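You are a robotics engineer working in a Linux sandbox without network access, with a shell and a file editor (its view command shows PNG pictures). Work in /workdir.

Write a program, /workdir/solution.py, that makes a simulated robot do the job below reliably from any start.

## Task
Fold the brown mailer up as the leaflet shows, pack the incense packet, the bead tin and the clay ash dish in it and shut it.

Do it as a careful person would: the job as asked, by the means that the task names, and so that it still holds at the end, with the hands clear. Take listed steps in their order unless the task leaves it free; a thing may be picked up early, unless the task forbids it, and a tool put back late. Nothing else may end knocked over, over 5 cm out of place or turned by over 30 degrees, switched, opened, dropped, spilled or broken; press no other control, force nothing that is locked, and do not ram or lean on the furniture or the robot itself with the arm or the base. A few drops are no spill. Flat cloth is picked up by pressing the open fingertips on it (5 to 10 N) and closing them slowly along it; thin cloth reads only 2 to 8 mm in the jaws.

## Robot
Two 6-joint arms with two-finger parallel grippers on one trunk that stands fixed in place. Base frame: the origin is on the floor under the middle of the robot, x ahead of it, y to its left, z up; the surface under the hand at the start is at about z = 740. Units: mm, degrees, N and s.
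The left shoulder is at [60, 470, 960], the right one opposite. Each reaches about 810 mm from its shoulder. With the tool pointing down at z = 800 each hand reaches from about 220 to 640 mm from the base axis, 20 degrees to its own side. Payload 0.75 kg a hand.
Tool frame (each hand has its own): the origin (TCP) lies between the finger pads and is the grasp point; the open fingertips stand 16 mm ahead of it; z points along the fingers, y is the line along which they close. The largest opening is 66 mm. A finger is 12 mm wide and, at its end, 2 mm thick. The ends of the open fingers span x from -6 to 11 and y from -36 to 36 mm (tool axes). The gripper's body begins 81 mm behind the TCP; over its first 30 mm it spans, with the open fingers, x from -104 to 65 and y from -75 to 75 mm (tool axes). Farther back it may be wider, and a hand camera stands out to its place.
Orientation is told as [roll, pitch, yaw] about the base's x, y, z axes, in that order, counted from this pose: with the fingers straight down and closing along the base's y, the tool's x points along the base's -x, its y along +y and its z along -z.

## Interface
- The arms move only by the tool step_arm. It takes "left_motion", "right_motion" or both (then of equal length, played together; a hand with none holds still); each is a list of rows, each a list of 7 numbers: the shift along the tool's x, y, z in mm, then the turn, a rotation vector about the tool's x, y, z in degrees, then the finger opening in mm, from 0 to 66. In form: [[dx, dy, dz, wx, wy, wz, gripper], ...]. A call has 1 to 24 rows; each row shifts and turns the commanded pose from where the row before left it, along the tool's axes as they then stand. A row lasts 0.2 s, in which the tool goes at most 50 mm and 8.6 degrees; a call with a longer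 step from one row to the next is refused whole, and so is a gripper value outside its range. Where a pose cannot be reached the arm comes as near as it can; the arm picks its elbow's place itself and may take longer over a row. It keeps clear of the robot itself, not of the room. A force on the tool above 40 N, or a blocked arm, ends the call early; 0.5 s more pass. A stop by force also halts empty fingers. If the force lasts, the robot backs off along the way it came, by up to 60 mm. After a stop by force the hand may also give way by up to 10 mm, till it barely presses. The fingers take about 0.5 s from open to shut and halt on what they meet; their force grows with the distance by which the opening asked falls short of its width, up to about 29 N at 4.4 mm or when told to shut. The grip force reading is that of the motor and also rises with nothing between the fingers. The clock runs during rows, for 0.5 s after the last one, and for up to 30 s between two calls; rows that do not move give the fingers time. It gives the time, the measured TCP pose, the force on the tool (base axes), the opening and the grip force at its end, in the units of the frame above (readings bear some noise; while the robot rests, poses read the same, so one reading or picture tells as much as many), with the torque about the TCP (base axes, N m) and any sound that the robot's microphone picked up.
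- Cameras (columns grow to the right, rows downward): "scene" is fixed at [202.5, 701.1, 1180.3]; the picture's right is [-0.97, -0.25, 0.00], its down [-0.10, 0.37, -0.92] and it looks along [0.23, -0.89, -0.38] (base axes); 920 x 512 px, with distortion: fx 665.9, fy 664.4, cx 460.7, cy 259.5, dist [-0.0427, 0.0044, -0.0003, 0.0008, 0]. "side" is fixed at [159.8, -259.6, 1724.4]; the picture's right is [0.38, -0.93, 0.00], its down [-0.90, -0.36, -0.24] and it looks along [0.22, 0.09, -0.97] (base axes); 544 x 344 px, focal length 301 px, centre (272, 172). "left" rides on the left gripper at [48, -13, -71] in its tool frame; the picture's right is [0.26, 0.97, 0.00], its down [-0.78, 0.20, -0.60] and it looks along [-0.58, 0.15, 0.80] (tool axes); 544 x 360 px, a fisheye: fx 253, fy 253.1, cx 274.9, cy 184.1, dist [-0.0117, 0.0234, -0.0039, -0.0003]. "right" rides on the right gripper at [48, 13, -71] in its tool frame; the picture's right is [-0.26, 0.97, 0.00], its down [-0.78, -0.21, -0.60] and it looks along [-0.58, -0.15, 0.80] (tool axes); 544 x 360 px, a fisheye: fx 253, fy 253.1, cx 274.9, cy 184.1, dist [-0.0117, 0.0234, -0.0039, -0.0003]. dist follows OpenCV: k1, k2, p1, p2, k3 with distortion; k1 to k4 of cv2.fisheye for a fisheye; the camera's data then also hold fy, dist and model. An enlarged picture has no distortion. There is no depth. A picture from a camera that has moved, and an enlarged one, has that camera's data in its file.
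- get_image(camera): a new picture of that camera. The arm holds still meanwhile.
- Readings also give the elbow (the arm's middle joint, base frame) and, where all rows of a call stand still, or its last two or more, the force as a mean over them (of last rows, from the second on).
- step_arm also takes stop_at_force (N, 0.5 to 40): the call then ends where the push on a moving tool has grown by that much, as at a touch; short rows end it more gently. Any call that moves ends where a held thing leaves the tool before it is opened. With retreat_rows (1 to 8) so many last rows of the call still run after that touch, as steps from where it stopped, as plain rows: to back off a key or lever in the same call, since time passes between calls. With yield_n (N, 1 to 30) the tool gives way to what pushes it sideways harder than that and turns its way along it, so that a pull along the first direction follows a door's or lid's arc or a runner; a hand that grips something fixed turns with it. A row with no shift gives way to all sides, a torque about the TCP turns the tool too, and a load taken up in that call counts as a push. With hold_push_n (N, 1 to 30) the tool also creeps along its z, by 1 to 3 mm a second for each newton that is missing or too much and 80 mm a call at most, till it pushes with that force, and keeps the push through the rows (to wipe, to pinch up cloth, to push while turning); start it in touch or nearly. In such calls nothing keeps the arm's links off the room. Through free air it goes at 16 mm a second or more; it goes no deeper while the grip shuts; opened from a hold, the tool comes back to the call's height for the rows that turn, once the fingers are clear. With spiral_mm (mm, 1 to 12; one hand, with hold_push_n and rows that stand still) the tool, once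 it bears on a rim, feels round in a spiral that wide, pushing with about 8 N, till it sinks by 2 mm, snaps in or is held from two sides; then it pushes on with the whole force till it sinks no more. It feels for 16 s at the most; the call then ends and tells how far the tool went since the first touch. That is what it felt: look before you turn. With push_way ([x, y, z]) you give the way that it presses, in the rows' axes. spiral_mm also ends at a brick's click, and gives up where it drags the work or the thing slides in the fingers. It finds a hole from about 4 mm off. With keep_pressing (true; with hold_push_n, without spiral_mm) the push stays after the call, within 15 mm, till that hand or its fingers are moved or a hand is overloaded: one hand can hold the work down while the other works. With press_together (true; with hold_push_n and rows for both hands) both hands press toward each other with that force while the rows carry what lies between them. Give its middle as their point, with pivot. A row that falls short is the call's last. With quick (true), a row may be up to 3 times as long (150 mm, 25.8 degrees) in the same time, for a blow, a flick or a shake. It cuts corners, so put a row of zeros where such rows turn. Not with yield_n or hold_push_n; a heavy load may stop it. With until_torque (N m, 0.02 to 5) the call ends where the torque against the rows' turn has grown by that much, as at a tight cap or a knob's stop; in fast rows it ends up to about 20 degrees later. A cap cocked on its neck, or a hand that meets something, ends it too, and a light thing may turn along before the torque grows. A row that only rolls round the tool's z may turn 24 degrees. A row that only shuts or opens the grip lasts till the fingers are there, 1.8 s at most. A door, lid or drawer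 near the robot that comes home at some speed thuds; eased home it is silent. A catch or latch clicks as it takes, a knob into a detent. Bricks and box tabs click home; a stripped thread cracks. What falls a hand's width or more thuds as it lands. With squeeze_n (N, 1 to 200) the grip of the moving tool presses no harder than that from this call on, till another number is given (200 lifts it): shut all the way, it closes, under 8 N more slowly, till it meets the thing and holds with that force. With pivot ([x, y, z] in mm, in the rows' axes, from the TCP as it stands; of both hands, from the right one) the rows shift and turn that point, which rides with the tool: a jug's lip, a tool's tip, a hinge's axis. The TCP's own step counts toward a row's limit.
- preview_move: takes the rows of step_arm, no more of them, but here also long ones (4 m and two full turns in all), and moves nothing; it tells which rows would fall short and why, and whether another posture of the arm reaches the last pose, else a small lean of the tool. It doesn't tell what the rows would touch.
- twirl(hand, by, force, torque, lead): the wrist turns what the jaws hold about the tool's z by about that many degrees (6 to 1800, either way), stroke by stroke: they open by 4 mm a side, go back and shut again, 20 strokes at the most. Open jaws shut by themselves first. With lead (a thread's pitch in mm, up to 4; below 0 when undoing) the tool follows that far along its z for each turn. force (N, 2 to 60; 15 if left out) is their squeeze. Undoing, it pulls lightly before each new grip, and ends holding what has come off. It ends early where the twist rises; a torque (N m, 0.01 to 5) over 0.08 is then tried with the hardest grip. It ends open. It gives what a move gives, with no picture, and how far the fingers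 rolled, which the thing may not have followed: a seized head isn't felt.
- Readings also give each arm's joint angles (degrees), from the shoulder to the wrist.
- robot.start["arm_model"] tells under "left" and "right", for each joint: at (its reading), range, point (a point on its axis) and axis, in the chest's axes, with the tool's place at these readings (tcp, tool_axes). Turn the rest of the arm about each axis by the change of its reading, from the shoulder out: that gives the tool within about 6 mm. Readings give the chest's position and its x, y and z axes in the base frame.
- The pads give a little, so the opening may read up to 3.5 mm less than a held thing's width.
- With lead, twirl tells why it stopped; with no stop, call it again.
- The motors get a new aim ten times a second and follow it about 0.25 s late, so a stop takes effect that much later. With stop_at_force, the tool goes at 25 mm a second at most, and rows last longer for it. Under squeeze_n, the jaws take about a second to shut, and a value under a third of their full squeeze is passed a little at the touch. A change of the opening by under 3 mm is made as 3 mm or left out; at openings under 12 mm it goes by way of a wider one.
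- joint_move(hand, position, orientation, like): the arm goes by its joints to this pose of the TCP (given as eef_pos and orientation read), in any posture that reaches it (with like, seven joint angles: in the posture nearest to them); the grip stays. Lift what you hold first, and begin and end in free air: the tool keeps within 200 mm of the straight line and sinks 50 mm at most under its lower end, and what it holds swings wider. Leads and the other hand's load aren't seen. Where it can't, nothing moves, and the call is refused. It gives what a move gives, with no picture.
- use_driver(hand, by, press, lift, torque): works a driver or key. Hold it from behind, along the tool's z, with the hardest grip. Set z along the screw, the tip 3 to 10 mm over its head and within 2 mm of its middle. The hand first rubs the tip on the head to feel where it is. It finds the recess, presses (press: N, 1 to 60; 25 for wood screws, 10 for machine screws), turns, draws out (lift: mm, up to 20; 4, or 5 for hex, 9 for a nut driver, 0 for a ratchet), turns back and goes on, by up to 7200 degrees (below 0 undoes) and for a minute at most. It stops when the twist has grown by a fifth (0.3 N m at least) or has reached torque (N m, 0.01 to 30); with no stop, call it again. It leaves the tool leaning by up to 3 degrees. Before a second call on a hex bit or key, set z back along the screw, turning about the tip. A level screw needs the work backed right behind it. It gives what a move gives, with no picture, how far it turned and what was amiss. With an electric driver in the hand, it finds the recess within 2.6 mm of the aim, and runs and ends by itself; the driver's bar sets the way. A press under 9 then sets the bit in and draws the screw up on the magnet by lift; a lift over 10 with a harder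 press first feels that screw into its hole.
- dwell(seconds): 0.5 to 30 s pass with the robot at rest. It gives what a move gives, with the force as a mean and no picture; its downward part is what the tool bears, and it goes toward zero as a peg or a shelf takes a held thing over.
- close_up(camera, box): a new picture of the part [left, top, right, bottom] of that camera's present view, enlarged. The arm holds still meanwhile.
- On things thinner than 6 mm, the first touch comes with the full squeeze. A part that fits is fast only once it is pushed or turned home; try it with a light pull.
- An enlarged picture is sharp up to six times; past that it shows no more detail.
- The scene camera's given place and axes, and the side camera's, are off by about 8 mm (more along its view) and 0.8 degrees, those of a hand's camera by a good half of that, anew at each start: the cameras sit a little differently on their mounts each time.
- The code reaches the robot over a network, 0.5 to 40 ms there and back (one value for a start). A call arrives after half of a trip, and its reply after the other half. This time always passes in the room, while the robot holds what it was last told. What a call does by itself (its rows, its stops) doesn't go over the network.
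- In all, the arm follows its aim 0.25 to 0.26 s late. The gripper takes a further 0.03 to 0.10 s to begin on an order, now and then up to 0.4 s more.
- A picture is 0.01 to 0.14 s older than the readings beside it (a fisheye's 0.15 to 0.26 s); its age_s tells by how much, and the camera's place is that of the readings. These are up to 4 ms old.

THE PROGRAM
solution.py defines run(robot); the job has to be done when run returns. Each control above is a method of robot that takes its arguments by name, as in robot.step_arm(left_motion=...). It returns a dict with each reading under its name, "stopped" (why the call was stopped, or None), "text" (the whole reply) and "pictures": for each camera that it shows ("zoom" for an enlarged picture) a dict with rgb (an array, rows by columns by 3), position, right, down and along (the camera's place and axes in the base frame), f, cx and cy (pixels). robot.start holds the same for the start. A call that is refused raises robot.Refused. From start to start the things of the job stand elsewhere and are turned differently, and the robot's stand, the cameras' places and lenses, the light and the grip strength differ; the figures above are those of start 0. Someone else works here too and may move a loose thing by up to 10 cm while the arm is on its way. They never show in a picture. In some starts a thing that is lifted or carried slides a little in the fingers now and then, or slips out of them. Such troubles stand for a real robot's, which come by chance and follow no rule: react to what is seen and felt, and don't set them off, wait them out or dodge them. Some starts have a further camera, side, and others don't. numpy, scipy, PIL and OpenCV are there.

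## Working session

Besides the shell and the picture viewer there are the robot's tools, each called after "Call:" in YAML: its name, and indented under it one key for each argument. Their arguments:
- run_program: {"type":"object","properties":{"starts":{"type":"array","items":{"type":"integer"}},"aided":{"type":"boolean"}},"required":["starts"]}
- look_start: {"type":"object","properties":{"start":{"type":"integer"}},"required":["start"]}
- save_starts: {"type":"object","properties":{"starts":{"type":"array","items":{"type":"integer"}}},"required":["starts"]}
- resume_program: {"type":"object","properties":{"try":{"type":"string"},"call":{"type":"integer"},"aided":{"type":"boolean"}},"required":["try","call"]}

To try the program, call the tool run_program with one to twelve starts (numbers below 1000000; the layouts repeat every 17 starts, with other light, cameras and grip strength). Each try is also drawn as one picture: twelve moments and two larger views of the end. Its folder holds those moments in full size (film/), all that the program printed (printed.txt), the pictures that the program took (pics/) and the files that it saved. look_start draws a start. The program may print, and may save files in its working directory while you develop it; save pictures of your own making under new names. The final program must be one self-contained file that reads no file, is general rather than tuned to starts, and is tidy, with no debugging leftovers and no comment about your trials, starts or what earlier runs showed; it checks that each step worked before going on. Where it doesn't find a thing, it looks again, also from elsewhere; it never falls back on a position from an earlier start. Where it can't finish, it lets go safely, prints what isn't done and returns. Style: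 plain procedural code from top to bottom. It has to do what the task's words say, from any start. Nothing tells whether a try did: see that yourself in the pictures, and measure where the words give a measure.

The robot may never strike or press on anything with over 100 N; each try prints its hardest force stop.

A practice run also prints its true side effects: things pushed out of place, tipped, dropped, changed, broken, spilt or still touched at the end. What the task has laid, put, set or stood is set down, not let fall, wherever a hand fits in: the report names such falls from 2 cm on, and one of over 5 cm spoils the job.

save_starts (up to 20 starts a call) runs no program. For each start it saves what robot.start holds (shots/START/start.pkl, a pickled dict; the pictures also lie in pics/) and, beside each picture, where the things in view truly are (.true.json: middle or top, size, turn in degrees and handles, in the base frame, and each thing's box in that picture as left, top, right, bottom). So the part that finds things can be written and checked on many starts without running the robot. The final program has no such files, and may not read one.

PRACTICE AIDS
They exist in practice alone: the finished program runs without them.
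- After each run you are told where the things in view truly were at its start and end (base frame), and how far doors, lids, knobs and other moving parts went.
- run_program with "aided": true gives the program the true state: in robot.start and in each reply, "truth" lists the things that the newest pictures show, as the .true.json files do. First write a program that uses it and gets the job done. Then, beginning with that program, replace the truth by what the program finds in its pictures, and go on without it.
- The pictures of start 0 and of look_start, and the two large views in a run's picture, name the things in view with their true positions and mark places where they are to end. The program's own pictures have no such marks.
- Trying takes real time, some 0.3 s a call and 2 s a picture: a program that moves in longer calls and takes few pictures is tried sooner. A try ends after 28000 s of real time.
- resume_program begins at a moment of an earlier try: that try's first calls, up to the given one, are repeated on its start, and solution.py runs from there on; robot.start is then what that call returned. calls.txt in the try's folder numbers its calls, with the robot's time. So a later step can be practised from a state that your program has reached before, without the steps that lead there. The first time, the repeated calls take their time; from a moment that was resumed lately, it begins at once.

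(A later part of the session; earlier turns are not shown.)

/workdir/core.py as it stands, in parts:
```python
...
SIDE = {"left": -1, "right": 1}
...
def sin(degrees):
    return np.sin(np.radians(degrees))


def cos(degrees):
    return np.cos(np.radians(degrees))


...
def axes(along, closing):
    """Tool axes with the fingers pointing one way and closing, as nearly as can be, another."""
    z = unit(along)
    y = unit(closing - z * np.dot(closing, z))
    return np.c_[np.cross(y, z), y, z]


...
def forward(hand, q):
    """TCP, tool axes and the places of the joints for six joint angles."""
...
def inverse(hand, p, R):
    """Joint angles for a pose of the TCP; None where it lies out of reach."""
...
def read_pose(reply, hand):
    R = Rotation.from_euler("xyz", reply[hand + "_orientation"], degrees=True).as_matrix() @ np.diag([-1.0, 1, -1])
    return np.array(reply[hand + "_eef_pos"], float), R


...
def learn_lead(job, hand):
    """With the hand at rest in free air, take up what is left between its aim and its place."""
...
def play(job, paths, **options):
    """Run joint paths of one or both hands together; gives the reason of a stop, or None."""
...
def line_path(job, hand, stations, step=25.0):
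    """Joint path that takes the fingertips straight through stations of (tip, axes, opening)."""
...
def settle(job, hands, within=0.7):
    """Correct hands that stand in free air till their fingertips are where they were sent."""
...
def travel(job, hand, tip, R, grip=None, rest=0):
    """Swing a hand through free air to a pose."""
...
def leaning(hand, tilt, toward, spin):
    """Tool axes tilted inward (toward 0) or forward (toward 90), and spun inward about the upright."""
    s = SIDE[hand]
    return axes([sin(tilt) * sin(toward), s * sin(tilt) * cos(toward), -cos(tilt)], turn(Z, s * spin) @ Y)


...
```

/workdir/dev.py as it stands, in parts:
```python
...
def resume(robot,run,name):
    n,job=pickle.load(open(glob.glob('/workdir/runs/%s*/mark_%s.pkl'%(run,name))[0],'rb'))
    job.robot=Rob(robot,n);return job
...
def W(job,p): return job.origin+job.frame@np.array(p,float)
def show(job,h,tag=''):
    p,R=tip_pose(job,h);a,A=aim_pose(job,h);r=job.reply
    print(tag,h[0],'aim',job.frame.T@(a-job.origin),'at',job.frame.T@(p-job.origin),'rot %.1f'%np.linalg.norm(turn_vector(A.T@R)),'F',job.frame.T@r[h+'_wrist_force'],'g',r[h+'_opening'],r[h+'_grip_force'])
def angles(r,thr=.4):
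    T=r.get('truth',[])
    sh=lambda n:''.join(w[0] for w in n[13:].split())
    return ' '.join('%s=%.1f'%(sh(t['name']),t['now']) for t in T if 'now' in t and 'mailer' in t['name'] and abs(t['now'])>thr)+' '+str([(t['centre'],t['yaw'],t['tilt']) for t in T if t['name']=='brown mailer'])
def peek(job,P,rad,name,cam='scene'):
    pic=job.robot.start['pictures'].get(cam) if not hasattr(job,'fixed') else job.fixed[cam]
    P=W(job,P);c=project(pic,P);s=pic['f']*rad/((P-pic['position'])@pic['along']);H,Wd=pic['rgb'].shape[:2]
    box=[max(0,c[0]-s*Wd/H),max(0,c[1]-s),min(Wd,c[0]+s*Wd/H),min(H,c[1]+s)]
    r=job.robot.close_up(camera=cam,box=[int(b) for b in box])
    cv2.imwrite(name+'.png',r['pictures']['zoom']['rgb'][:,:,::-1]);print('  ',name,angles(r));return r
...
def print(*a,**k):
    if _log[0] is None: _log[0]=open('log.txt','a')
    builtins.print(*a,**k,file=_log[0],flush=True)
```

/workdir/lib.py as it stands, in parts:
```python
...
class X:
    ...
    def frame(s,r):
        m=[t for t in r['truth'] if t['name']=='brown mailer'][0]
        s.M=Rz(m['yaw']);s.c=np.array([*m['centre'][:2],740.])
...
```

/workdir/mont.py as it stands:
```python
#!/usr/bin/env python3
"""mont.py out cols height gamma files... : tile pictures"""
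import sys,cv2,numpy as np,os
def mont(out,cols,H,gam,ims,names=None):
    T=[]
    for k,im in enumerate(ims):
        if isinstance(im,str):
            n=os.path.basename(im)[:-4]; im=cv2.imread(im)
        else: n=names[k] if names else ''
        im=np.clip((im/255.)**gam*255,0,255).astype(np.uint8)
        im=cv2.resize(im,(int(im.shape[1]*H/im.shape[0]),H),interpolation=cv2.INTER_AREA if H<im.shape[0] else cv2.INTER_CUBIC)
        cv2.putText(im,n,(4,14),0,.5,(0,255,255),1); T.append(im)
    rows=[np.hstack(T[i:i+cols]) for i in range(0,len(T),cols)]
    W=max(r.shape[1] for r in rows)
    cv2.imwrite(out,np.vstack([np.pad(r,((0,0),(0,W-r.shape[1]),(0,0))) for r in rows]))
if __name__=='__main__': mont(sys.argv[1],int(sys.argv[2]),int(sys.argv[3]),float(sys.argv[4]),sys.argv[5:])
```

Call:
resume_program:
  try: "010_start13"
  call: 35
  aided: true

```text
start 13: the program ran to its end; ended at 106 s after 66 calls; force stops 0; side effects: none; picture: runs/011_start13/film.png
truly, at the start (base frame, mm): brown mailer middle [334.0, 12.0, 741.0], turned -72.0 degrees; incense packet middle [500.0, -375.0, 749.0], turned -170.0 degrees; brown mailer inside top [338.0, 13.0, 743.0], turned -72.0 degrees; bead tin middle [446.0, 296.0, 749.0], turned -21.0 degrees; clay ash dish middle [586.0, -210.0, 748.0], turned 59.0 degrees; brown mailer left outer wall middle [295.0, 130.0, 741.0], turned to -0.0 degrees (shut 90.0, open 0.0); brown mailer left back ear middle [378.0, 146.0, 741.0], turned to 0.0 degrees (shut 90.0, open 0.0); brown mailer back wall middle [415.0, 39.0, 741.0], turned to -0.0 degrees (shut 90.0, open 0.0); brown mailer left wall top middle [284.0, 164.0, 741.0], turned to 0.0 degrees (shut 90.0, open 0.0); brown mailer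 left front ear middle [219.0, 93.0, 741.0], turned to -0.0 degrees (shut 90.0, open 0.0); brown mailer front wall middle [253.0, -15.0, 741.0], turned to 0.0 degrees (shut 90.0, open 0.0); brown mailer left inner wall middle [273.0, 196.0, 741.0], turned to 0.0 degrees (shut 90.0, open 0.0); brown mailer left lid wing middle [462.0, 165.0, 741.0], turned to 0.0 degrees (shut 90.0, open 0.0); brown mailer lid middle [495.0, 65.0, 741.0], turned to -0.0 degrees (shut 90.0, open 0.0); brown mailer right back ear middle [450.0, -70.0, 741.0], turned to 0.0 degrees (shut 90.0, open 0.0); brown mailer right inner wall middle [395.0, -173.0, 741.0], turned to 0.0 degrees (shut 90.0, open 0.0)
truly, at the end (base frame, mm): brown mailer middle [334.0, 12.0, 741.0], turned -72.0 degrees; incense packet middle [500.0, -375.0, 749.0], turned -170.0 degrees; brown mailer inside top [338.0, 13.0, 743.0], turned -72.0 degrees; bead tin middle [446.0, 296.0, 749.0], turned -21.0 degrees; clay ash dish middle [586.0, -210.0, 748.0], turned 59.0 degrees; brown mailer right inner wall middle [395.0, -173.0, 741.0], turned to 0.0 degrees (shut 90.0, open 0.0); brown mailer right wall top middle [384.0, -140.0, 741.0], turned to 0.0 degrees (shut 90.0, open 0.0); brown mailer left outer wall middle [295.0, 130.0, 741.0], turned to -0.0 degrees (shut 90.0, open 0.0); brown mailer left wall top middle [284.0, 164.0, 741.0], turned to 0.0 degrees (shut 90.0, open 0.0); brown mailer right outer wall middle [373.0, -107.0, 741.0], turned to -0.0 degrees (shut 90.0, open 0.0); brown mailer left front ear middle [219.0, 93.0, 741.0], turned to -0.0 degrees (shut 90.0, open 0.0); brown mailer left inner wall middle [273.0, 196.0, 741.0], turned to 0.0 degrees (shut 90.0, open 0.0); brown mailer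 right front ear middle [290.0, -123.0, 741.0], turned to -0.0 degrees (shut 90.0, open 0.0); brown mailer left back ear middle [378.0, 146.0, 741.0], turned to 0.0 degrees (shut 90.0, open 0.0); brown mailer right back ear middle [450.0, -70.0, 741.0], turned to 0.0 degrees (shut 90.0, open 0.0); brown mailer front wall middle [253.0, -15.0, 741.0], turned to 0.0 degrees (shut 90.0, open 0.0)
truly, parts that move: brown mailer left outer wall turns from 90 (shut) to 0 (open) degrees: -0 at the start, -0 to -0 on the way, -0 at the end; brown mailer left back ear turns from 90 (shut) to 0 (open) degrees: 0 at the start, 0 to 0 on the way, 0 at the end; brown mailer back wall turns from 90 (shut) to 0 (open) degrees: -0 at the start, -0 to -0 on the way, -0 at the end; brown mailer left wall top turns from 90 (shut) to 0 (open) degrees: 0 at the start, 0 to 0 on the way, 0 at the end; brown mailer left front ear turns from 90 (shut) to 0 (open) degrees: -0 at the start, -0 to -0 on the way, -0 at the end; brown mailer front wall turns from 90 (shut) to 0 (open) degrees: 0 at the start, 0 to 0 on the way, 0 at the end; brown mailer left inner wall turns from 90 (shut) to 0 (open) degrees: 0 at the start, 0 to 0 on the way, 0 at the end; brown mailer left lid wing turns from 90 (shut) to 0 (open) degrees: 0 at the start, 0 to 0 on the way, 0 at the end
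```

```bash
cd /workdir && cat > plot.py <<'E'
import numpy as np,cv2
def plot(series,w=500,h=330,title=''):
    im=np.full((h,w,3),255,np.uint8);A=np.concatenate([np.c_[x,y] for x,y in series]);lo,hi=A.min(0),A.max(0);hi=np.maximum(hi,lo+1e-6)
    T=lambda x,y:(int(30+(x-lo[0])/(hi[0]-lo[0])*(w-40)),int(h-20-(y-lo[1])/(hi[1]-lo[1])*(h-40)))
    for k,(x,y) in enumerate(series):
        c=[(200,0,0),(0,0,220),(0,150,0),(0,140,200),(150,0,150),(0,0,0)][k%6]
        P=[T(a,b) for a,b in zip(x,y)]
        for a,b in zip(P,P[1:]): cv2.line(im,a,b,c,1,cv2.LINE_AA)
        for a in P: cv2.circle(im,a,2,c,-1)
    cv2.putText(im,'%s x %.2f..%.2f y %.2f..%.2f'%(title,lo[0],hi[0],lo[1],hi[1]),(4,12),0,.45,(0,0,0),1)
    return im
E
python3 - <<'E'
import pickle,numpy as np,cv2
from plot import plot
D=pickle.load(open('runs/011_start13/id.pkl','rb'))
C=np.array([d[0] for d in D]);L=np.array([d[1]['left'] for d in D]);R=np.array([d[1]['right'] for d in D])
n=np.arange(len(C))
ims=[plot([(n,C[:,j]),(n,L[:,j]),(n,R[:,j])],title='j%d'%j) for j in range(6)]
cv2.imwrite('a.png',np.vstack([np.hstack(ims[:3]),np.hstack(ims[3:])]))
np.set_printoptions(precision=2,suppress=True,linewidth=200)
for j in (0,1,2,4): print(j,L[:44,j])
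E
```

```text
0 [-0.6  -0.61 -0.16 -0.1   0.21  0.23  0.5   0.82  0.86  0.96  0.97  1.32  1.38  1.53  1.53  1.74  1.95  1.91  1.93  1.98  1.97  1.98  1.96  1.81  1.77  1.78  1.73  1.59  1.31  1.    0.97  0.95  0.71
  0.66  0.63  0.61  0.48  0.38  0.14 -0.11 -0.15 -0.14 -0.13  0.28]
1 [-0.6  -0.61 -0.3  -0.24 -0.08 -0.02  0.02  0.12  0.33  0.5   0.56  0.63  1.01  1.05  1.04  1.11  1.27  1.35  1.38  1.36  1.37  1.43  1.41  1.41  1.46  1.45  1.46  1.43  1.36  1.35  1.36  1.17  1.11
  0.99  0.92  0.74  0.7   0.7   0.61  0.41  0.32  0.06  0.05  0.05]
2 [ 0.24  0.27 -0.18 -0.19 -0.31 -0.34 -0.36 -0.41 -0.6  -0.72 -0.69 -0.74 -1.47 -1.49 -1.46 -1.46 -1.47 -1.54 -1.58 -1.56 -1.59 -1.66 -1.62 -1.65 -1.76 -1.75 -1.57 -1.54 -1.06 -1.06 -1.07 -0.95 -0.83
 -0.79 -0.75 -0.61 -0.58 -0.54 -0.56 -0.38 -0.32  0.09  0.11 -0.04]
4 [ 0.12  0.02  0.51  0.44  0.6   0.61  0.58  0.84  0.88  1.02  0.94  0.9   1.66  1.61  1.73  1.66  1.76  1.81  1.83  1.75  1.78  1.66  1.72  1.77  1.79  1.7   1.23  1.22  0.68  0.7   0.71  0.37  0.42
  0.36  0.24  0.28  0.37 -0.06  0.05  0.06  0.09 -0.46 -0.47  0.22]
```

View /workdir/a.png

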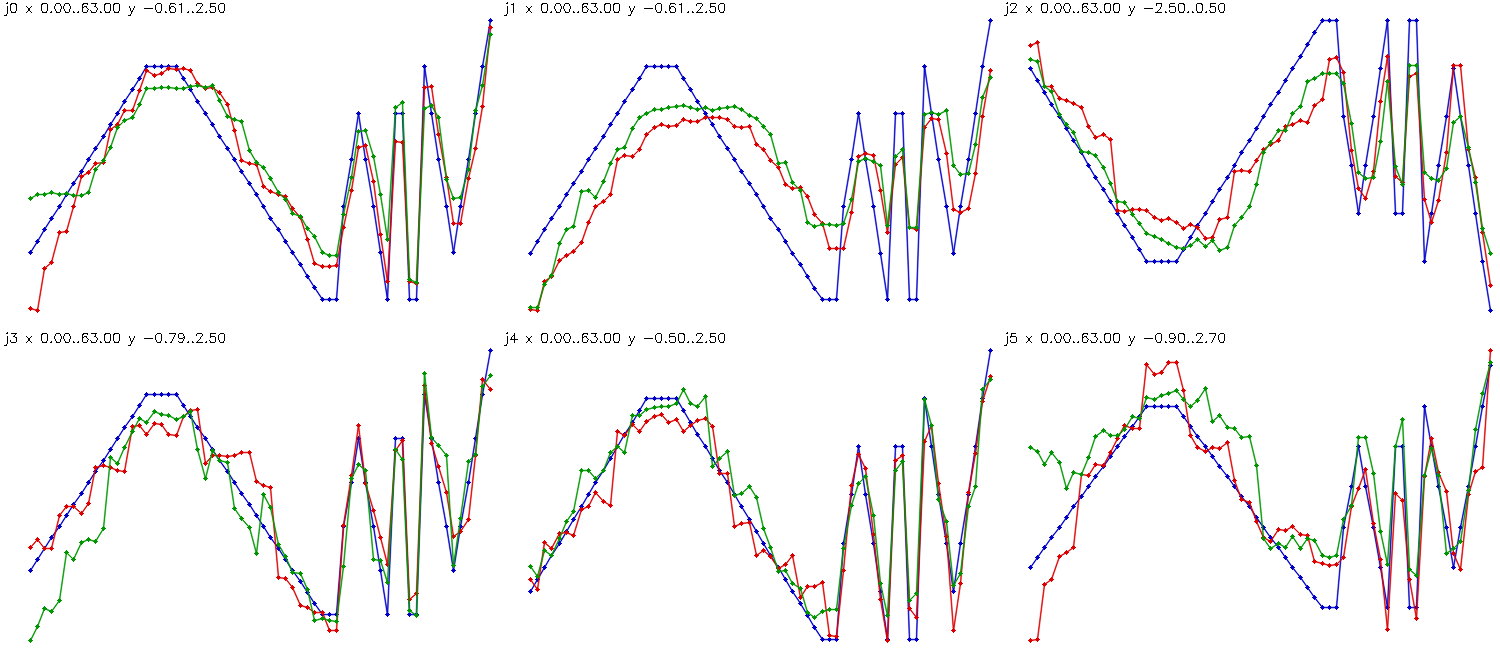

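```bash
cd /workdir && cat > solution.py <<'E'
import sys; sys.path.insert(0,'/workdir')
from dev import *
def run(robot):
    job=resume(robot,'010_start13','cal')
    P={'left':(W(job,[-120,0,60]),leaning('left',10,0,0)),'right':(W(job,[190,0,60]),leaning('right',35,0,40))}
    for h in SIDE: travel(job,h,*P[h],0)
    D=[]
    def send(d):
        m={}
        for h in SIDE:
            p0,R0=job.arm[h].sent;job.arm[h].sent=(p0+d,R0)
            m[h+'_motion']=[[*map(float,R0.T@d),0,0,0,0]]
        job.reply=job.robot.step_arm(**m)
        D.append(({h:job.arm[h].sent for h in SIDE},{k:v for k,v in job.reply.items() if k[:4] in('left','righ')}))
    for d,n in ((-Z,25),(Z,30),(X,20),(-X,20)):
        for k in range(n): send(d*.7)
    pickle.dump(D,open('id.pkl','wb'))
E
```

```text
(no output)
```

Call:
resume_program:
  try: "010_start13"
  call: 35

```text
start 13: the program ran to its end; ended at 127 s after 97 calls; force stops 0; side effects: none; picture: runs/012_start13/film.png
truly, at the start (base frame, mm): brown mailer middle [334.0, 12.0, 741.0], turned -72.0 degrees; incense packet middle [500.0, -375.0, 749.0], turned -170.0 degrees; brown mailer inside top [338.0, 13.0, 743.0], turned -72.0 degrees; bead tin middle [446.0, 296.0, 749.0], turned -21.0 degrees; clay ash dish middle [586.0, -210.0, 748.0], turned 59.0 degrees; brown mailer left outer wall middle [295.0, 130.0, 741.0], turned to -0.0 degrees (shut 90.0, open 0.0); brown mailer left back ear middle [378.0, 146.0, 741.0], turned to 0.0 degrees (shut 90.0, open 0.0); brown mailer back wall middle [415.0, 39.0, 741.0], turned to -0.0 degrees (shut 90.0, open 0.0); brown mailer left wall top middle [284.0, 164.0, 741.0], turned to 0.0 degrees (shut 90.0, open 0.0); brown mailer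 left front ear middle [219.0, 93.0, 741.0], turned to -0.0 degrees (shut 90.0, open 0.0); brown mailer front wall middle [253.0, -15.0, 741.0], turned to 0.0 degrees (shut 90.0, open 0.0); brown mailer left inner wall middle [273.0, 196.0, 741.0], turned to 0.0 degrees (shut 90.0, open 0.0); brown mailer left lid wing middle [462.0, 165.0, 741.0], turned to 0.0 degrees (shut 90.0, open 0.0); brown mailer lid middle [495.0, 65.0, 741.0], turned to -0.0 degrees (shut 90.0, open 0.0); brown mailer right back ear middle [450.0, -70.0, 741.0], turned to 0.0 degrees (shut 90.0, open 0.0); brown mailer right inner wall middle [395.0, -173.0, 741.0], turned to 0.0 degrees (shut 90.0, open 0.0)
truly, at the end (base frame, mm): brown mailer middle [334.0, 12.0, 741.0], turned -72.0 degrees; incense packet middle [500.0, -375.0, 749.0], turned -170.0 degrees; brown mailer inside top [338.0, 13.0, 743.0], turned -72.0 degrees; bead tin middle [446.0, 296.0, 749.0], turned -21.0 degrees; clay ash dish middle [586.0, -210.0, 748.0], turned 59.0 degrees; brown mailer right inner wall middle [395.0, -173.0, 741.0], turned to 0.0 degrees (shut 90.0, open 0.0); brown mailer left outer wall middle [295.0, 130.0, 741.0], turned to -0.0 degrees (shut 90.0, open 0.0); brown mailer left wall top middle [284.0, 164.0, 741.0], turned to 0.0 degrees (shut 90.0, open 0.0); brown mailer right wall top middle [384.0, -140.0, 741.0], turned to 0.0 degrees (shut 90.0, open 0.0); brown mailer left inner wall middle [273.0, 196.0, 741.0], turned to 0.0 degrees (shut 90.0, open 0.0); brown mailer right outer wall middle [373.0, -107.0, 741.0], turned to -0.0 degrees (shut 90.0, open 0.0); brown mailer left back ear middle [378.0, 146.0, 741.0], turned to 0.0 degrees (shut 90.0, open 0.0); brown mailer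 left front ear middle [219.0, 93.0, 741.0], turned to -0.0 degrees (shut 90.0, open 0.0); brown mailer right back ear middle [450.0, -70.0, 741.0], turned to 0.0 degrees (shut 90.0, open 0.0); brown mailer right front ear middle [290.0, -123.0, 741.0], turned to -0.0 degrees (shut 90.0, open 0.0); brown mailer back wall middle [415.0, 39.0, 741.0], turned to -0.0 degrees (shut 90.0, open 0.0)
truly, parts that move: brown mailer left outer wall turns from 90 (shut) to 0 (open) degrees: -0 at the start, -0 to -0 on the way, -0 at the end; brown mailer left back ear turns from 90 (shut) to 0 (open) degrees: 0 at the start, 0 to 0 on the way, 0 at the end; brown mailer back wall turns from 90 (shut) to 0 (open) degrees: -0 at the start, -0 to -0 on the way, -0 at the end; brown mailer left wall top turns from 90 (shut) to 0 (open) degrees: 0 at the start, 0 to 0 on the way, 0 at the end; brown mailer left front ear turns from 90 (shut) to 0 (open) degrees: -0 at the start, -0 to -0 on the way, -0 at the end; brown mailer front wall turns from 90 (shut) to 0 (open) degrees: 0 at the start, 0 to 0 on the way, 0 at the end; brown mailer left inner wall turns from 90 (shut) to 0 (open) degrees: 0 at the start, 0 to 0 on the way, 0 at the end; brown mailer left lid wing turns from 90 (shut) to 0 (open) degrees: 0 at the start, 0 to 0 on the way, 0 at the end
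```

```bash
cd /workdir && python3 - <<'E'
import pickle,numpy as np,cv2
from core import *
from plot import plot
D=pickle.load(open('runs/012_start13/id.pkl','rb'));n=np.arange(len(D));ims=[]
for h in SIDE:
    C=np.array([d[0][h][0] for d in D]);P=np.array([d[1][h+'_eef_pos'] for d in D])
    Qc=np.array([inverse(h,*d[0][h]) for d in D]);Qr=np.array([np.delete(d[1][h+'_joint angles'],2) for d in D]);Qi=np.array([inverse(h,*read_pose(d[1],h)) for d in D])
    Pj=np.array([forward(h,q)[0] for q in Qr])
    print(h,(Qr-Qi).std(0).round(2),(Pj-P).std(0).round(2))
    row=[plot([(n,C[:,j]),(n,P[:,j]),(n,Pj[:,j])],380,260,title='xyz'[j]) for j in (0,2)]+[plot([(n,Qc[:,j]),(n,Qi[:,j]),(n,Qr[:,j])],380,260,title='j%d'%j) for j in (1,2,4)]
    ims.append(np.hstack(row))
cv2.imwrite('a.png',np.vstack(ims))
E
```

```text
left [0.03 0.04 0.05 0.05 0.06 0.08] [0.22 0.25 0.29]
right [0.03 0.04 0.05 0.07 0.06 0.08] [0.28 0.22 0.26]
```

View /workdir/a.png

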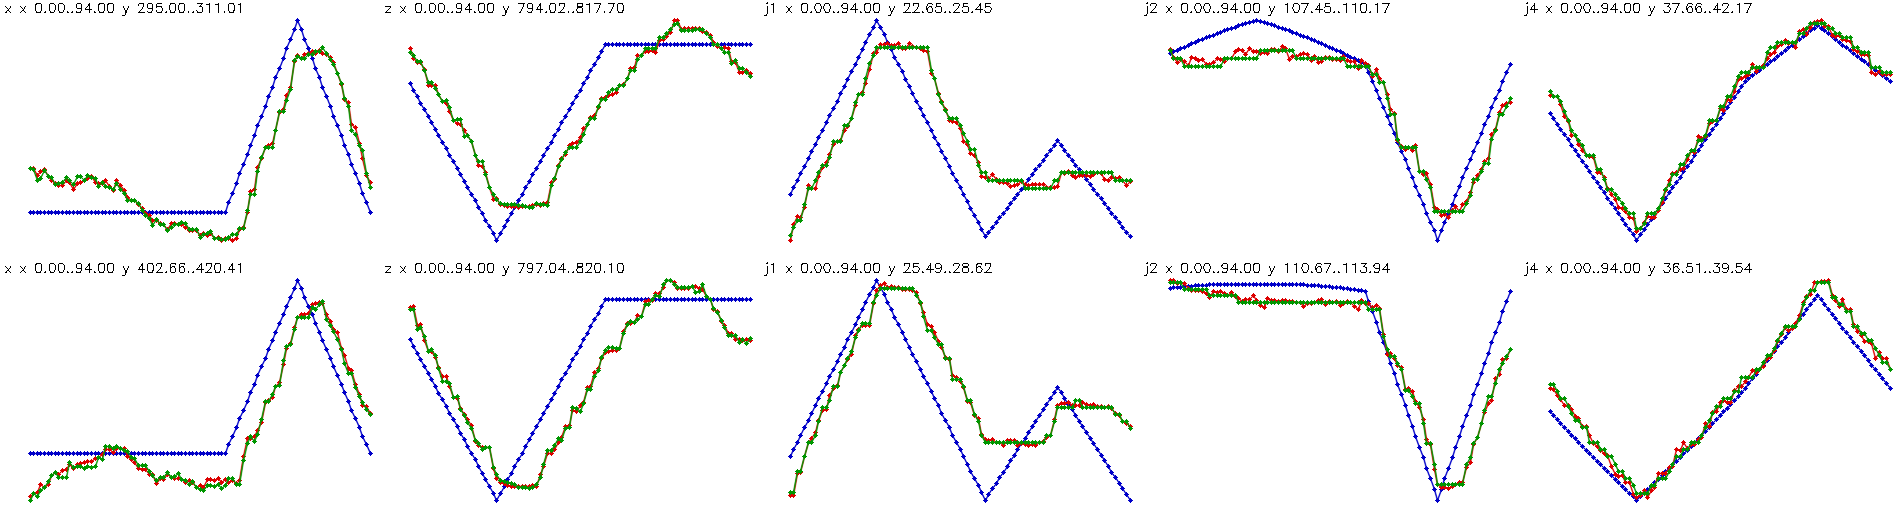

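```bash
cd /workdir && cat >> dev.py <<'E'
def MR(job,z,y): return job.frame@axes(np.array(z,float),np.array(y,float))
def go(job,h,way,step=25.,rest=0,pr=True,**k):
    path=line_path(job,h,[(W(job,p),R,g) for p,R,g in way],step)
    st=play(job,{h:path+path[-1:]*rest},**k)
    if pr: show(job,h)
    return st
def hpic(job,h,name):
    r=job.robot.get_image(camera=h);cv2.imwrite(name+'.png',r['pictures'][h]['rgb'][:,:,::-1]);print('  ',name,angles(r));return r
def hold(job,h,P,R,depth=5):
    P=np.array(P,float);travel(job,h,W(job,P+[0,0,60]),R,0);go(job,h,[(P+[0,0,8],R,0)],pr=False);learn_lead(job,h);go(job,h,[(P-[0,0,depth],R,0)],step=6)
E
cat > solution.py <<'E'
import sys; sys.path.insert(0,'/workdir')
from dev import *
def run(robot):
    job=resume(robot,'010_start13','cal')
    hold(job,'left',[0,0,3],MR(job,[sin(25),0,-cos(25)],-X))
    h='right';a=8;R=MR(job,[-sin(a),0,-cos(a)],-X);up=33*sin(a)
    travel(job,h,W(job,[200,0,50]),R,66);go(job,h,[([200,0,up+6],R,66)]);settle(job,[h]);show(job,h)
    go(job,h,[([200,0,up-1.5],R,66)],step=3)
    peek(job,[200,0,20],60,'p0')
    go(job,h,[([200,0,up-1.5],R,0)],squeeze_n=5,rest=6)
    peek(job,[200,0,20],60,'p1')
    for k,(x,z) in enumerate(((200,8),(198,16),(195,26),(188,40),(175,58),(160,72))):
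        go(job,h,[([x,0,up+z],R,0)],step=5)
        peek(job,[170,0,30],75,'p%d'%(k+2))
    go(job,h,[([160,0,up+72],R,66)],rest=3);go(job,h,[([220,0,150],R,66)])
    peek(job,[170,0,30],75,'p8')
    job.robot.dwell(seconds=10)
    peek(job,[170,0,30],75,'p9')
E
```

```text
(no output)
```

Call:
resume_program:
  try: "010_start13"
  call: 35
  aided: true

```text
start 13: the program ran to its end; ended at 95 s after 30 calls; force stops 0; side effects: mailer is still touched; picture: runs/013_start13/film.png
truly, at the start (base frame, mm): brown mailer middle [334.0, 12.0, 741.0], turned -72.0 degrees; incense packet middle [500.0, -375.0, 749.0], turned -170.0 degrees; brown mailer inside top [338.0, 13.0, 743.0], turned -72.0 degrees; bead tin middle [446.0, 296.0, 749.0], turned -21.0 degrees; clay ash dish middle [586.0, -210.0, 748.0], turned 59.0 degrees; brown mailer left outer wall middle [295.0, 130.0, 741.0], turned to -0.0 degrees (shut 90.0, open 0.0); brown mailer left back ear middle [378.0, 146.0, 741.0], turned to 0.0 degrees (shut 90.0, open 0.0); brown mailer back wall middle [415.0, 39.0, 741.0], turned to -0.0 degrees (shut 90.0, open 0.0); brown mailer left wall top middle [284.0, 164.0, 741.0], turned to 0.0 degrees (shut 90.0, open 0.0); brown mailer left front ear middle [219.0, 93.0, 741.0], turned to -0.0 degrees (shut 90.0, open 0.0); brown mailer front wall middle [253.0, -15.0, 741.0], turned to 0.0 degrees (shut 90.0, open 0.0); brown mailer left inner wall middle [273.0, 196.0, 741.0], turned to 0.0 degrees (shut 90.0, open 0.0); brown mailer left lid wing middle [462.0, 165.0, 741.0], turned to 0.0 degrees (shut 90.0, open 0.0); brown mailer lid middle [495.0, 65.0, 741.0], turned to -0.0 degrees (shut 90.0, open 0.0); brown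 mailer right back ear middle [450.0, -70.0, 741.0], turned to 0.0 degrees (shut 90.0, open 0.0); brown mailer right inner wall middle [395.0, -173.0, 741.0], turned to 0.0 degrees (shut 90.0, open 0.0)
truly, at the end (base frame, mm): brown mailer middle [335.0, 11.0, 741.0], turned -72.0 degrees; incense packet middle [500.0, -375.0, 749.0], turned -170.0 degrees; brown mailer inside top [339.0, 12.0, 743.0], turned -72.0 degrees; bead tin middle [446.0, 296.0, 749.0], turned -21.0 degrees; clay ash dish middle [586.0, -210.0, 748.0], turned 59.0 degrees; brown mailer back wall middle [417.0, 37.0, 741.0], turned to 0.0 degrees (shut 90.0, open 0.0); brown mailer front wall middle [254.0, -16.0, 742.0], turned to 0.0 degrees (shut 90.0, open 0.0); brown mailer left outer wall middle [296.0, 129.0, 741.0], turned to 0.0 degrees (shut 90.0, open 0.0); brown mailer right outer wall middle [374.0, -108.0, 742.0], turned to 0.0 degrees (shut 90.0, open 0.0); brown mailer left back ear middle [380.0, 145.0, 742.0], turned to 0.0 degrees (shut 90.0, open 0.0); brown mailer left front ear middle [220.0, 92.0, 742.0], turned to 0.0 degrees (shut 90.0, open 0.0); brown mailer right back ear middle [451.0, -71.0, 742.0], turned to 0.0 degrees (shut 90.0, open 0.0); brown mailer right front ear middle [291.0, -124.0, 742.0], turned to 0.0 degrees (shut 90.0, open 0.0); brown mailer right inner wall middle [395.0, -171.0, 755.0], turned to 23.5 degrees (shut 90.0, open 0.0); brown mailer left wall top middle [285.0, 163.0, 742.0], turned to -0.0 degrees (shut 90.0, open 0.0); brown mailer right wall top middle [385.0, -141.0, 742.0], turned to 2.2 degrees (shut 90.0, open 0.0)
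truly, parts that move: brown mailer left outer wall turns from 90 (shut) to 0 (open) degrees: -0 at the start, -0 to -0 on the way, 0 at the end; brown mailer left back ear turns from 90 (shut) to 0 (open) degrees: 0 at the start, 0 to 0 on the way, 0 at the end; brown mailer back wall turns from 90 (shut) to 0 (open) degrees: -0 at the start, -0 to -0 on the way, 0 at the end; brown mailer left wall top turns from 90 (shut) to 0 (open) degrees: 0 at the start, 0 to 0 on the way, -0 at the end; brown mailer left front ear turns from 90 (shut) to 0 (open) degrees: -0 at the start, -0 to -0 on the way, 0 at the end; brown mailer front wall turns from 90 (shut) to 0 (open) degrees: 0 at the start, 0 to 0 on the way, 0 at the end; brown mailer left inner wall turns from 90 (shut) to 0 (open) degrees: 0 at the start, 0 to 0 on the way, 0 at the end; brown mailer left lid wing turns from 90 (shut) to 0 (open) degrees: 0 at the start, 0 to 0 on the way, 0 at the end
```

```bash
cd /workdir && d=$(ls -d runs/* | tail -1); cat $d/log.txt; python3 mont.py a.png 4 260 0.8 $d/p?.png
```

```text
 l aim [-0.  0. -2.] at [2.2 0.2 3.2] rot 0.6 F [-3.  -0.9  6.2] g 0.0 25.7
 r aim [200.    0.   10.6] at [198.6   6.4  15.1] rot 1.2 F [0.6 0.8 0.6] g 65.9 0.1
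 r aim [200.5  -0.8   9.9] at [200.5  -0.8   9.9] rot 0.0 F [-0.5  1.9 -0.5] g 65.9 0.0
 r aim [200.    0.    3.1] at [200.1  -0.5   5.1] rot 0.1 F [-1.4 -1.3  5.5] g 65.9 0.2
   p0  [([335.0, 11.0, 741.0], -72.0, 0)]
 r aim [200.   -0.    3.1] at [215.1   1.2   1.5] rot 1.2 F [ 3.9 -1.8  7. ] g 18.2 6.6
   p1  [([335.0, 11.0, 741.0], -72.0, 0)]
 r aim [200.    0.   12.6] at [217.4  -0.3   4.1] rot 1.9 F [ 4.   1.2 -1.8] g 14.1 4.5
   p2 riw=1.1 rwt=0.8 [([335.0, 11.0, 741.0], -72.0, 0)]
 r aim [198.   -0.   20.6] at [217.   -0.2  12. ] rot 1.9 F [ 5.6  1.8 -1.6] g 13.1 2.7
   p3 riw=3.0 rwt=3.2 row=1.5 [([335.0, 11.0, 741.0], -72.0, 0)]
 r aim [195.   -0.   30.6] at [215.1  -0.6  22.9] rot 2.0 F [ 5.5  0.3 -0.7] g 13.1 2.7
   p4 riw=7.6 rwt=7.7 row=1.9 [([335.0, 11.0, 741.0], -72.0, 0)]
 r aim [188.   -0.   44.6] at [207.8  -0.3  37. ] rot 2.1 F [6.9 0.5 0. ] g 13.1 3.1
   p5 riw=16.7 rwt=16.3 [([335.0, 11.0, 741.0], -72.0, 0)]
 r aim [175.    0.   62.6] at [187.6  -0.6  57.9] rot 1.4 F [ 5.1 -1.7  2.6] g 7.0 1.5
   p6 riw=47.5 rwt=15.6 [([335.0, 11.0, 741.0], -72.0, 0)]
 r aim [160.   -0.   76.6] at [162.6  -5.9  68. ] rot 1.1 F [-0.2  0.3 -1.2] g 0.3 0.0
   p7 riw=23.5 rwt=2.2 [([335.0, 11.0, 741.0], -72.0, 0)]
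 r aim [160.   -0.   76.6] at [162.3  -4.9  70.4] rot 1.3 F [ 0.5  0.5 -1.9] g 65.6 0.0
 r aim [220.   0. 150.] at [224.6  -2.1 139.9] rot 1.7 F [-0.5  0.3 -1.7] g 65.6 0.0
   p8 riw=23.5 rwt=2.2 [([335.0, 11.0, 741.0], -72.0, 0)]
   p9 riw=23.5 rwt=2.2 [([335.0, 11.0, 741.0], -72.0, 0)]
```

View /workdir/a.png

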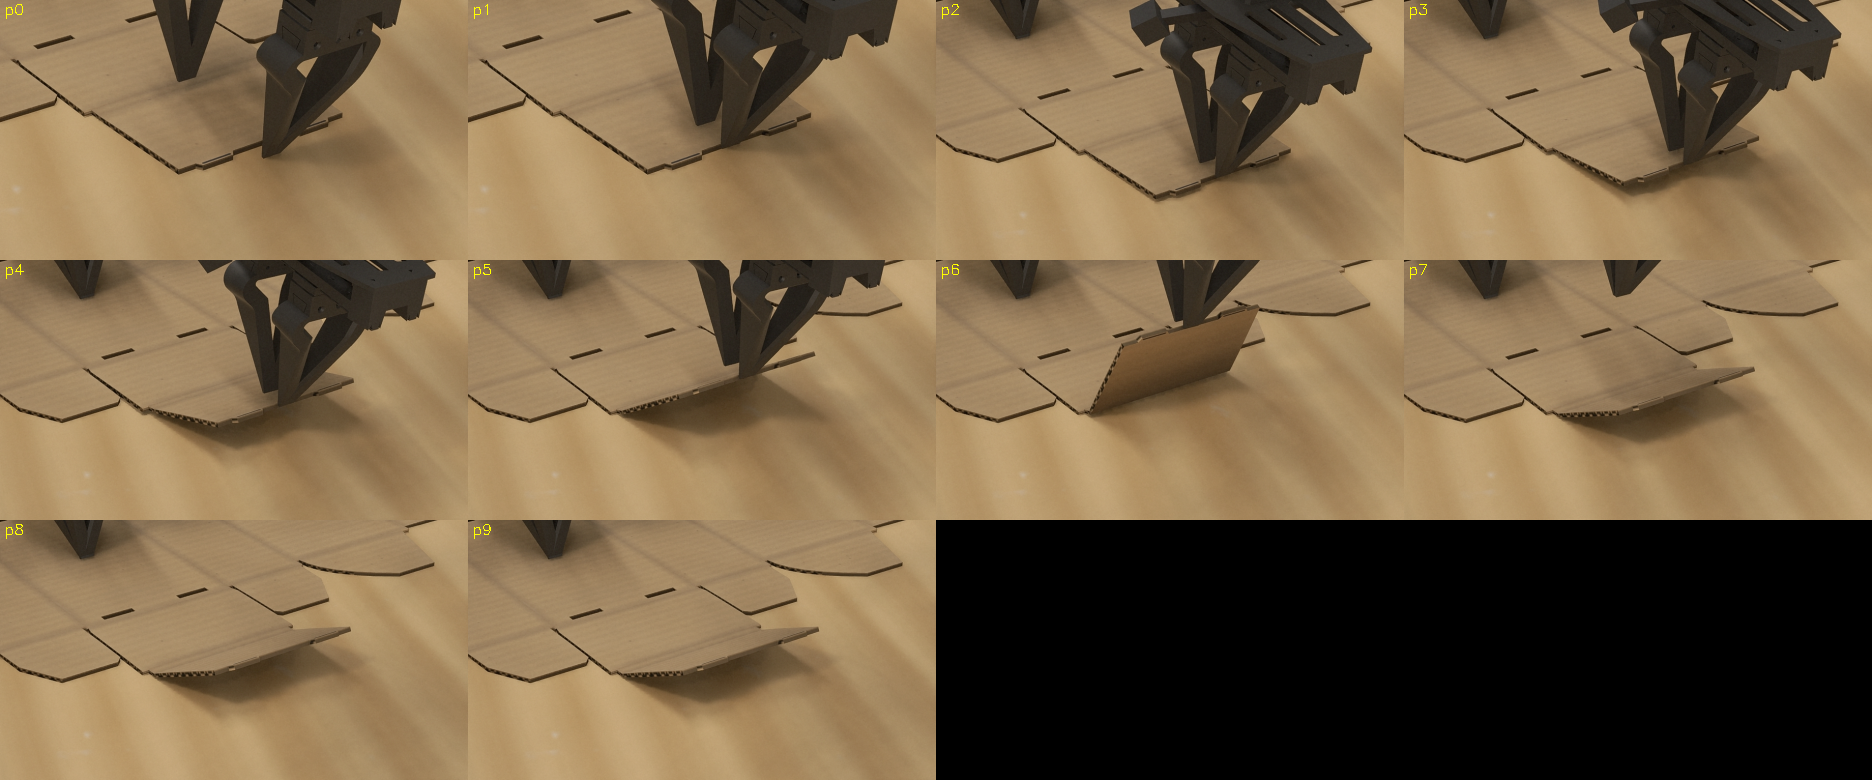

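```bash
cd /workdir && cat > solution.py <<'E'
import sys; sys.path.insert(0,'/workdir')
from dev import *
def run(robot):
    job=resume(robot,'010_start13','cal')
    hold(job,'left',[10,85,3],MR(job,[sin(30),0,-cos(30)],-X),7)
    h='right';a=30;R=MR(job,[-sin(a),0,-cos(a)],-X);y=80
    travel(job,h,W(job,[150,y,50]),R,0);go(job,h,[([150,y,6],R,0)]);settle(job,[h],1.5);show(job,h)
    go(job,h,[([148,y,-1],R,0)],step=3)
    go(job,h,[([132,y,-.5],R,0)],step=4)
    peek(job,[110,y,20],45,'p0')
    arc=lambda t,r,e=0:([90+r*cos(t)+e*sin(t),y,1.5+r*sin(t)-e*cos(t)],R,0)
    go(job,h,[arc(t,44) for t in (10,20,30,40,50)],step=4)
    peek(job,[110,y,20],45,'p1')
    go(job,h,[arc(50,70)],step=10)
    peek(job,[110,y,20],45,'p2')
    go(job,h,[([160,y,40],R,0),([155,y,4],R,0),([125,y,4],R,0)],step=10)
    k=3
    for t0,t1 in((10,60),(45,90),(70,110),(90,130),(110,155)):
        go(job,h,[arc(t,38,4) for t in np.linspace(t0,t1,5)],step=8)
        peek(job,[100,y,20],45,'p%d'%k)
        go(job,h,[arc(t,38,4) for t in np.linspace(t1,t1-50,4)],step=8)
        peek(job,[100,y,20],45,'q%d'%k);k+=1
E
```

```text
(no output)
```

Call:
resume_program:
  try: "010_start13"
  call: 35
  aided: true

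```text
start 13: the program ran to its end; ended at 95 s after 37 calls; force stops 0; side effects: mailer back is still touched; picture: runs/014_start13/film.png
truly, at the start (base frame, mm): brown mailer middle [334.0, 12.0, 741.0], turned -72.0 degrees; incense packet middle [500.0, -375.0, 749.0], turned -170.0 degrees; brown mailer inside top [338.0, 13.0, 743.0], turned -72.0 degrees; bead tin middle [446.0, 296.0, 749.0], turned -21.0 degrees; clay ash dish middle [586.0, -210.0, 748.0], turned 59.0 degrees; brown mailer left outer wall middle [295.0, 130.0, 741.0], turned to -0.0 degrees (shut 90.0, open 0.0); brown mailer left back ear middle [378.0, 146.0, 741.0], turned to 0.0 degrees (shut 90.0, open 0.0); brown mailer back wall middle [415.0, 39.0, 741.0], turned to -0.0 degrees (shut 90.0, open 0.0); brown mailer left wall top middle [284.0, 164.0, 741.0], turned to 0.0 degrees (shut 90.0, open 0.0); brown mailer left front ear middle [219.0, 93.0, 741.0], turned to -0.0 degrees (shut 90.0, open 0.0); brown mailer front wall middle [253.0, -15.0, 741.0], turned to 0.0 degrees (shut 90.0, open 0.0); brown mailer left inner wall middle [273.0, 196.0, 741.0], turned to 0.0 degrees (shut 90.0, open 0.0); brown mailer left lid wing middle [462.0, 165.0, 741.0], turned to 0.0 degrees (shut 90.0, open 0.0); brown mailer lid middle [495.0, 65.0, 741.0], turned to -0.0 degrees (shut 90.0, open 0.0); brown mailer right back ear middle [450.0, -70.0, 741.0], turned to 0.0 degrees (shut 90.0, open 0.0); brown mailer right inner wall middle [395.0, -173.0, 741.0], turned to 0.0 degrees (shut 90.0, open 0.0)
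truly, at the end (base frame, mm): brown mailer middle [335.0, 11.0, 742.0], turned -72.0 degrees; incense packet middle [500.0, -375.0, 749.0], turned -170.0 degrees; brown mailer inside top [339.0, 12.0, 743.0], turned -72.0 degrees; bead tin middle [446.0, 296.0, 749.0], turned -21.0 degrees; clay ash dish middle [586.0, -210.0, 748.0], turned 59.0 degrees; brown mailer back wall middle [417.0, 37.0, 741.0], turned to -0.0 degrees (shut 90.0, open 0.0); brown mailer right back ear middle [451.0, -71.0, 742.0], turned to 0.1 degrees (shut 90.0, open 0.0); brown mailer lid middle [496.0, 64.0, 741.0], turned to 0.0 degrees (shut 90.0, open 0.0); brown mailer right outer wall middle [374.0, -108.0, 742.0], turned to 0.0 degrees (shut 90.0, open 0.0); brown mailer right lid wing middle [529.0, -36.0, 742.0], turned to 0.0 degrees (shut 90.0, open 0.0); brown mailer right wall top middle [385.0, -141.0, 742.0], turned to -0.0 degrees (shut 90.0, open 0.0); brown mailer left back ear middle [379.0, 145.0, 742.0], turned to 0.0 degrees (shut 90.0, open 0.0); brown mailer left lid wing middle [463.0, 164.0, 742.0], turned to 0.0 degrees (shut 90.0, open 0.0); brown mailer right inner wall middle [396.0, -174.0, 742.0], turned to -0.0 degrees (shut 90.0, open 0.0); brown mailer left outer wall middle [296.0, 129.0, 742.0], turned to 0.0 degrees (shut 90.0, open 0.0); brown mailer tuck flap middle [572.0, 89.0, 742.0], turned to -0.0 degrees (shut 90.0, open 0.0)
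truly, parts that move: brown mailer left outer wall turns from 90 (shut) to 0 (open) degrees: -0 at the start, -0 to -0 on the way, 0 at the end; brown mailer left back ear turns from 90 (shut) to 0 (open) degrees: 0 at the start, 0 to 0 on the way, 0 at the end; brown mailer back wall turns from 90 (shut) to 0 (open) degrees: -0 at the start, -0 to -0 on the way, -0 at the end; brown mailer left wall top turns from 90 (shut) to 0 (open) degrees: 0 at the start, 0 to 0 on the way, 0 at the end; brown mailer left front ear turns from 90 (shut) to 0 (open) degrees: -0 at the start, -0 to -0 on the way, -0 at the end; brown mailer front wall turns from 90 (shut) to 0 (open) degrees: 0 at the start, 0 to 0 on the way, -0 at the end; brown mailer left inner wall turns from 90 (shut) to 0 (open) degrees: 0 at the start, 0 to 0 on the way, 0 at the end; brown mailer left lid wing turns from 90 (shut) to 0 (open) degrees: 0 at the start, 0 to 0 on the way, 0 at the end
```

```bash
cd /workdir && d=$(ls -d runs/* | tail -1); cat $d/log.txt; python3 mont.py a.png 4 220 0.8 $d/p?.png $d/q[4-7].png
```

```text
 l aim [10. 85. -4.] at [13.2 86.2  3.6] rot 1.0 F [-2.8 -0.8  8.1] g 0.0 25.7
 r aim [150.  80.   6.] at [151.6  82.3   6.4] rot 0.6 F [ 1.4 -4.   1.7] g 0.0 24.9
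 r aim [151.8  80.    4.9] at [151.8  80.    4.9] rot 0.0 F [-1.   2.8 -1.6] g 0.0 25.0
 r aim [148.  80.  -1.] at [147.8  79.3   1.5] rot 0.3 F [ 0.7 -4.5  1.2] g 0.0 24.5
 r aim [132.   80.   -0.5] at [140.9  82.8   0.9] rot 0.9 F [ 3.8 -4.4  2.8] g 0.0 24.8
   p0  [([335.0, 11.0, 742.0], -72.0, 0)]
 r aim [118.3  80.   35.2] at [118.6  78.1  31.8] rot 0.4 F [-0.9 -0.3 -1.8] g 0.0 24.6
   p1  [([335.0, 11.0, 742.0], -72.0, 0)]
 r aim [135.   80.   55.1] at [134.1  80.5  52.8] rot 0.2 F [-1.2  3.7 -1.9] g 0.0 24.9
   p2  [([335.0, 11.0, 742.0], -72.0, 0)]
 r aim [125.  80.   4.] at [122.7  76.3   5.7] rot 0.4 F [ 0.2 -3.9  1.5] g 0.0 24.6
 r aim [112.5  80.   32.4] at [111.9  76.8  28.5] rot 0.4 F [ 0.6 -0.  -1.7] g 0.0 25.0
   p3  [([335.0, 11.0, 742.0], -72.0, 0)]
 r aim [128.1  80.    4.2] at [125.5  80.6   8.9] rot 0.8 F [0.3 0.6 0.9] g 0.0 24.6
   q3  [([335.0, 11.0, 742.0], -72.0, 0)]
 r aim [94.  80.  39.5] at [93.9 76.6 37.9] rot 0.3 F [ 0.6 -2.8  0.8] g 0.0 24.9
   p4  [([335.0, 11.0, 742.0], -72.0, 0)]
 r aim [121.7  80.   22.9] at [118.1  80.1  27.1] rot 0.6 F [-0.3  1.2  0.4] g 0.0 24.8
   q4  [([335.0, 11.0, 742.0], -72.0, 0)]
 r aim [80.8 80.  38.6] at [80.2 77.3 38.9] rot 0.3 F [ 1.1 -5.   0.3] g 0.0 24.9
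   p5  [([335.0, 11.0, 742.0], -72.0, 0)]
 r aim [112.5  80.   32.4] at [111.8  79.5  31.9] rot 0.5 F [-1.1  4.  -1.1] g 0.0 24.9
   q5  [([335.0, 11.0, 742.0], -72.0, 0)]
 r aim [68.6 80.  33.2] at [68.9 77.6 33.1] rot 0.2 F [ 2.2 -4.2  1.1] g 0.0 25.0
   p6  [([335.0, 11.0, 742.0], -72.0, 0)]
 r aim [100.5  80.   38.2] at [98.4 78.9 36.2] rot 0.1 F [-2.4  5.7 -1.3] g 0.0 25.2
   q6  [([335.0, 11.0, 742.0], -72.0, 0)]
 r aim [57.3 80.  21.2] at [55.5 78.  22.9] rot 0.3 F [ 1.2 -4.   0.9] g 0.0 24.6
   p7  [([335.0, 11.0, 742.0], -72.0, 0)]
 r aim [84.  80.  39.2] at [81.9 78.7 36.5] rot 0.2 F [-1.7  5.1 -0.8] g 0.0 24.7
   q7  [([335.0, 11.0, 742.0], -72.0, 0)]
```

View /workdir/a.png

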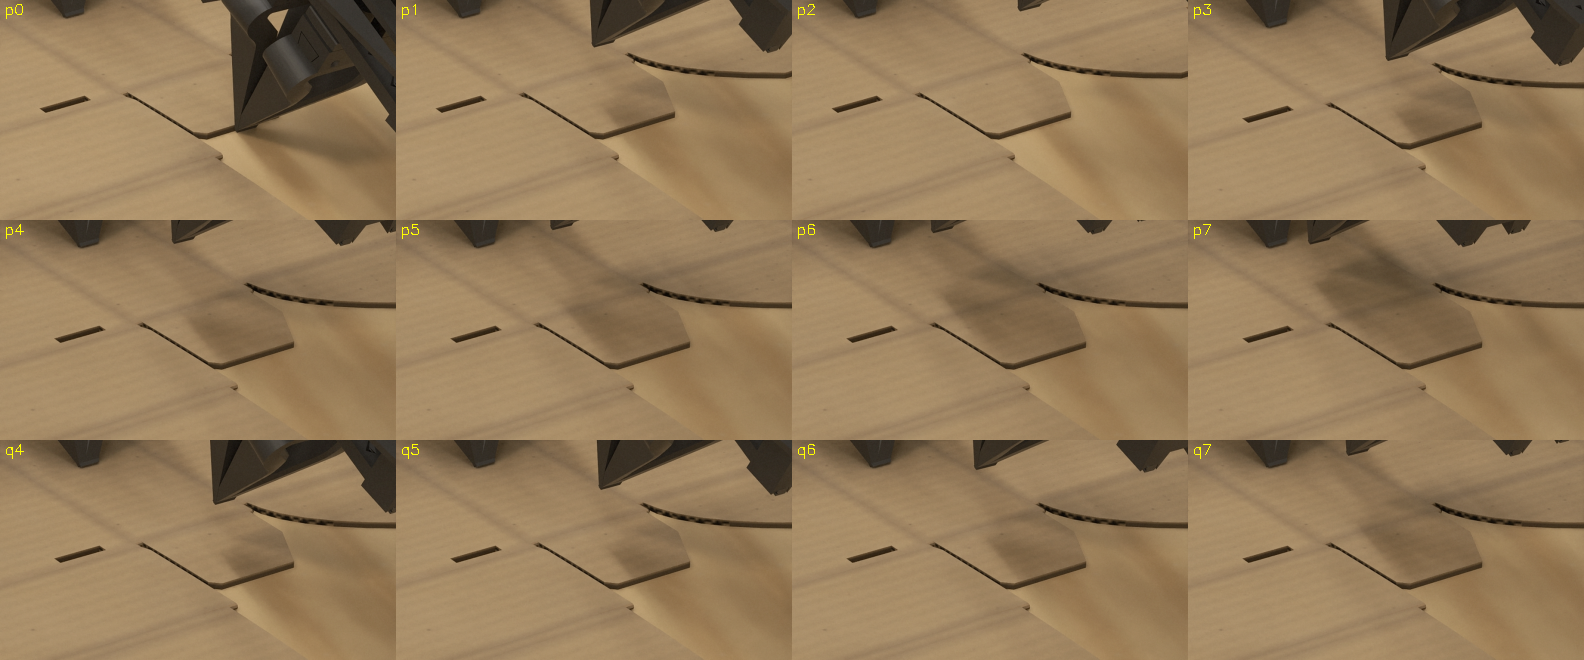

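```bash
cd /workdir && cat > solution.py <<'E'
import sys; sys.path.insert(0,'/workdir')
from dev import *
def run(robot):
    job=resume(robot,'010_start13','cal')
    hold(job,'left',[-30,85,3],MR(job,[sin(35),0,-cos(35)],-X),8)
    h='right';a=10;R=MR(job,[-sin(a),0,-cos(a)],-X);y=80;g=40;B=job.frame.T@R[:,1]*g/2
    A=lambda p:(np.array(p)+B,R,g)
    travel(job,h,W(job,[130,y,50]),R,g);go(job,h,[A([147,y,6])]);settle(job,[h],1.5);show(job,h)
    go(job,h,[A([146,y,-1.5])],step=3)
    go(job,h,[A([124,y,-1.5])],step=4)
    peek(job,[110,y,20],45,'p0')
    arc=lambda t,r,e=0:[90+r*cos(t)+e*sin(t),y,1.5+r*sin(t)-e*cos(t)]
    for t in (12,24,36,48):
        go(job,h,[A([90+49.5*cos(t)-15,y,49.5*sin(t)])],step=4)
        peek(job,[110,y,20],45,'o%d'%t)
    go(job,h,[A(arc(48,70))],step=10)
    peek(job,[110,y,20],45,'p2')
    a=35;R=MR(job,[-sin(a),0,-cos(a)],-X)
    go(job,h,[([160,y,40],R,0),([155,y,2],R,0),([130,y,2],R,0)],step=10)
    k=3
    for t0,t1 in((10,60),(45,90),(70,110),(90,130),(110,155)):
        go(job,h,[(arc(t,38,4),R,0) for t in np.linspace(t0,t1,5)],step=8)
        peek(job,[100,y,20],45,'p%d'%k)
        go(job,h,[(arc(t,38,4),R,0) for t in np.linspace(t1,t1-50,4)],step=8)
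        peek(job,[100,y,20],45,'q%d'%k);k+=1
E
```

```text
(no output)
```

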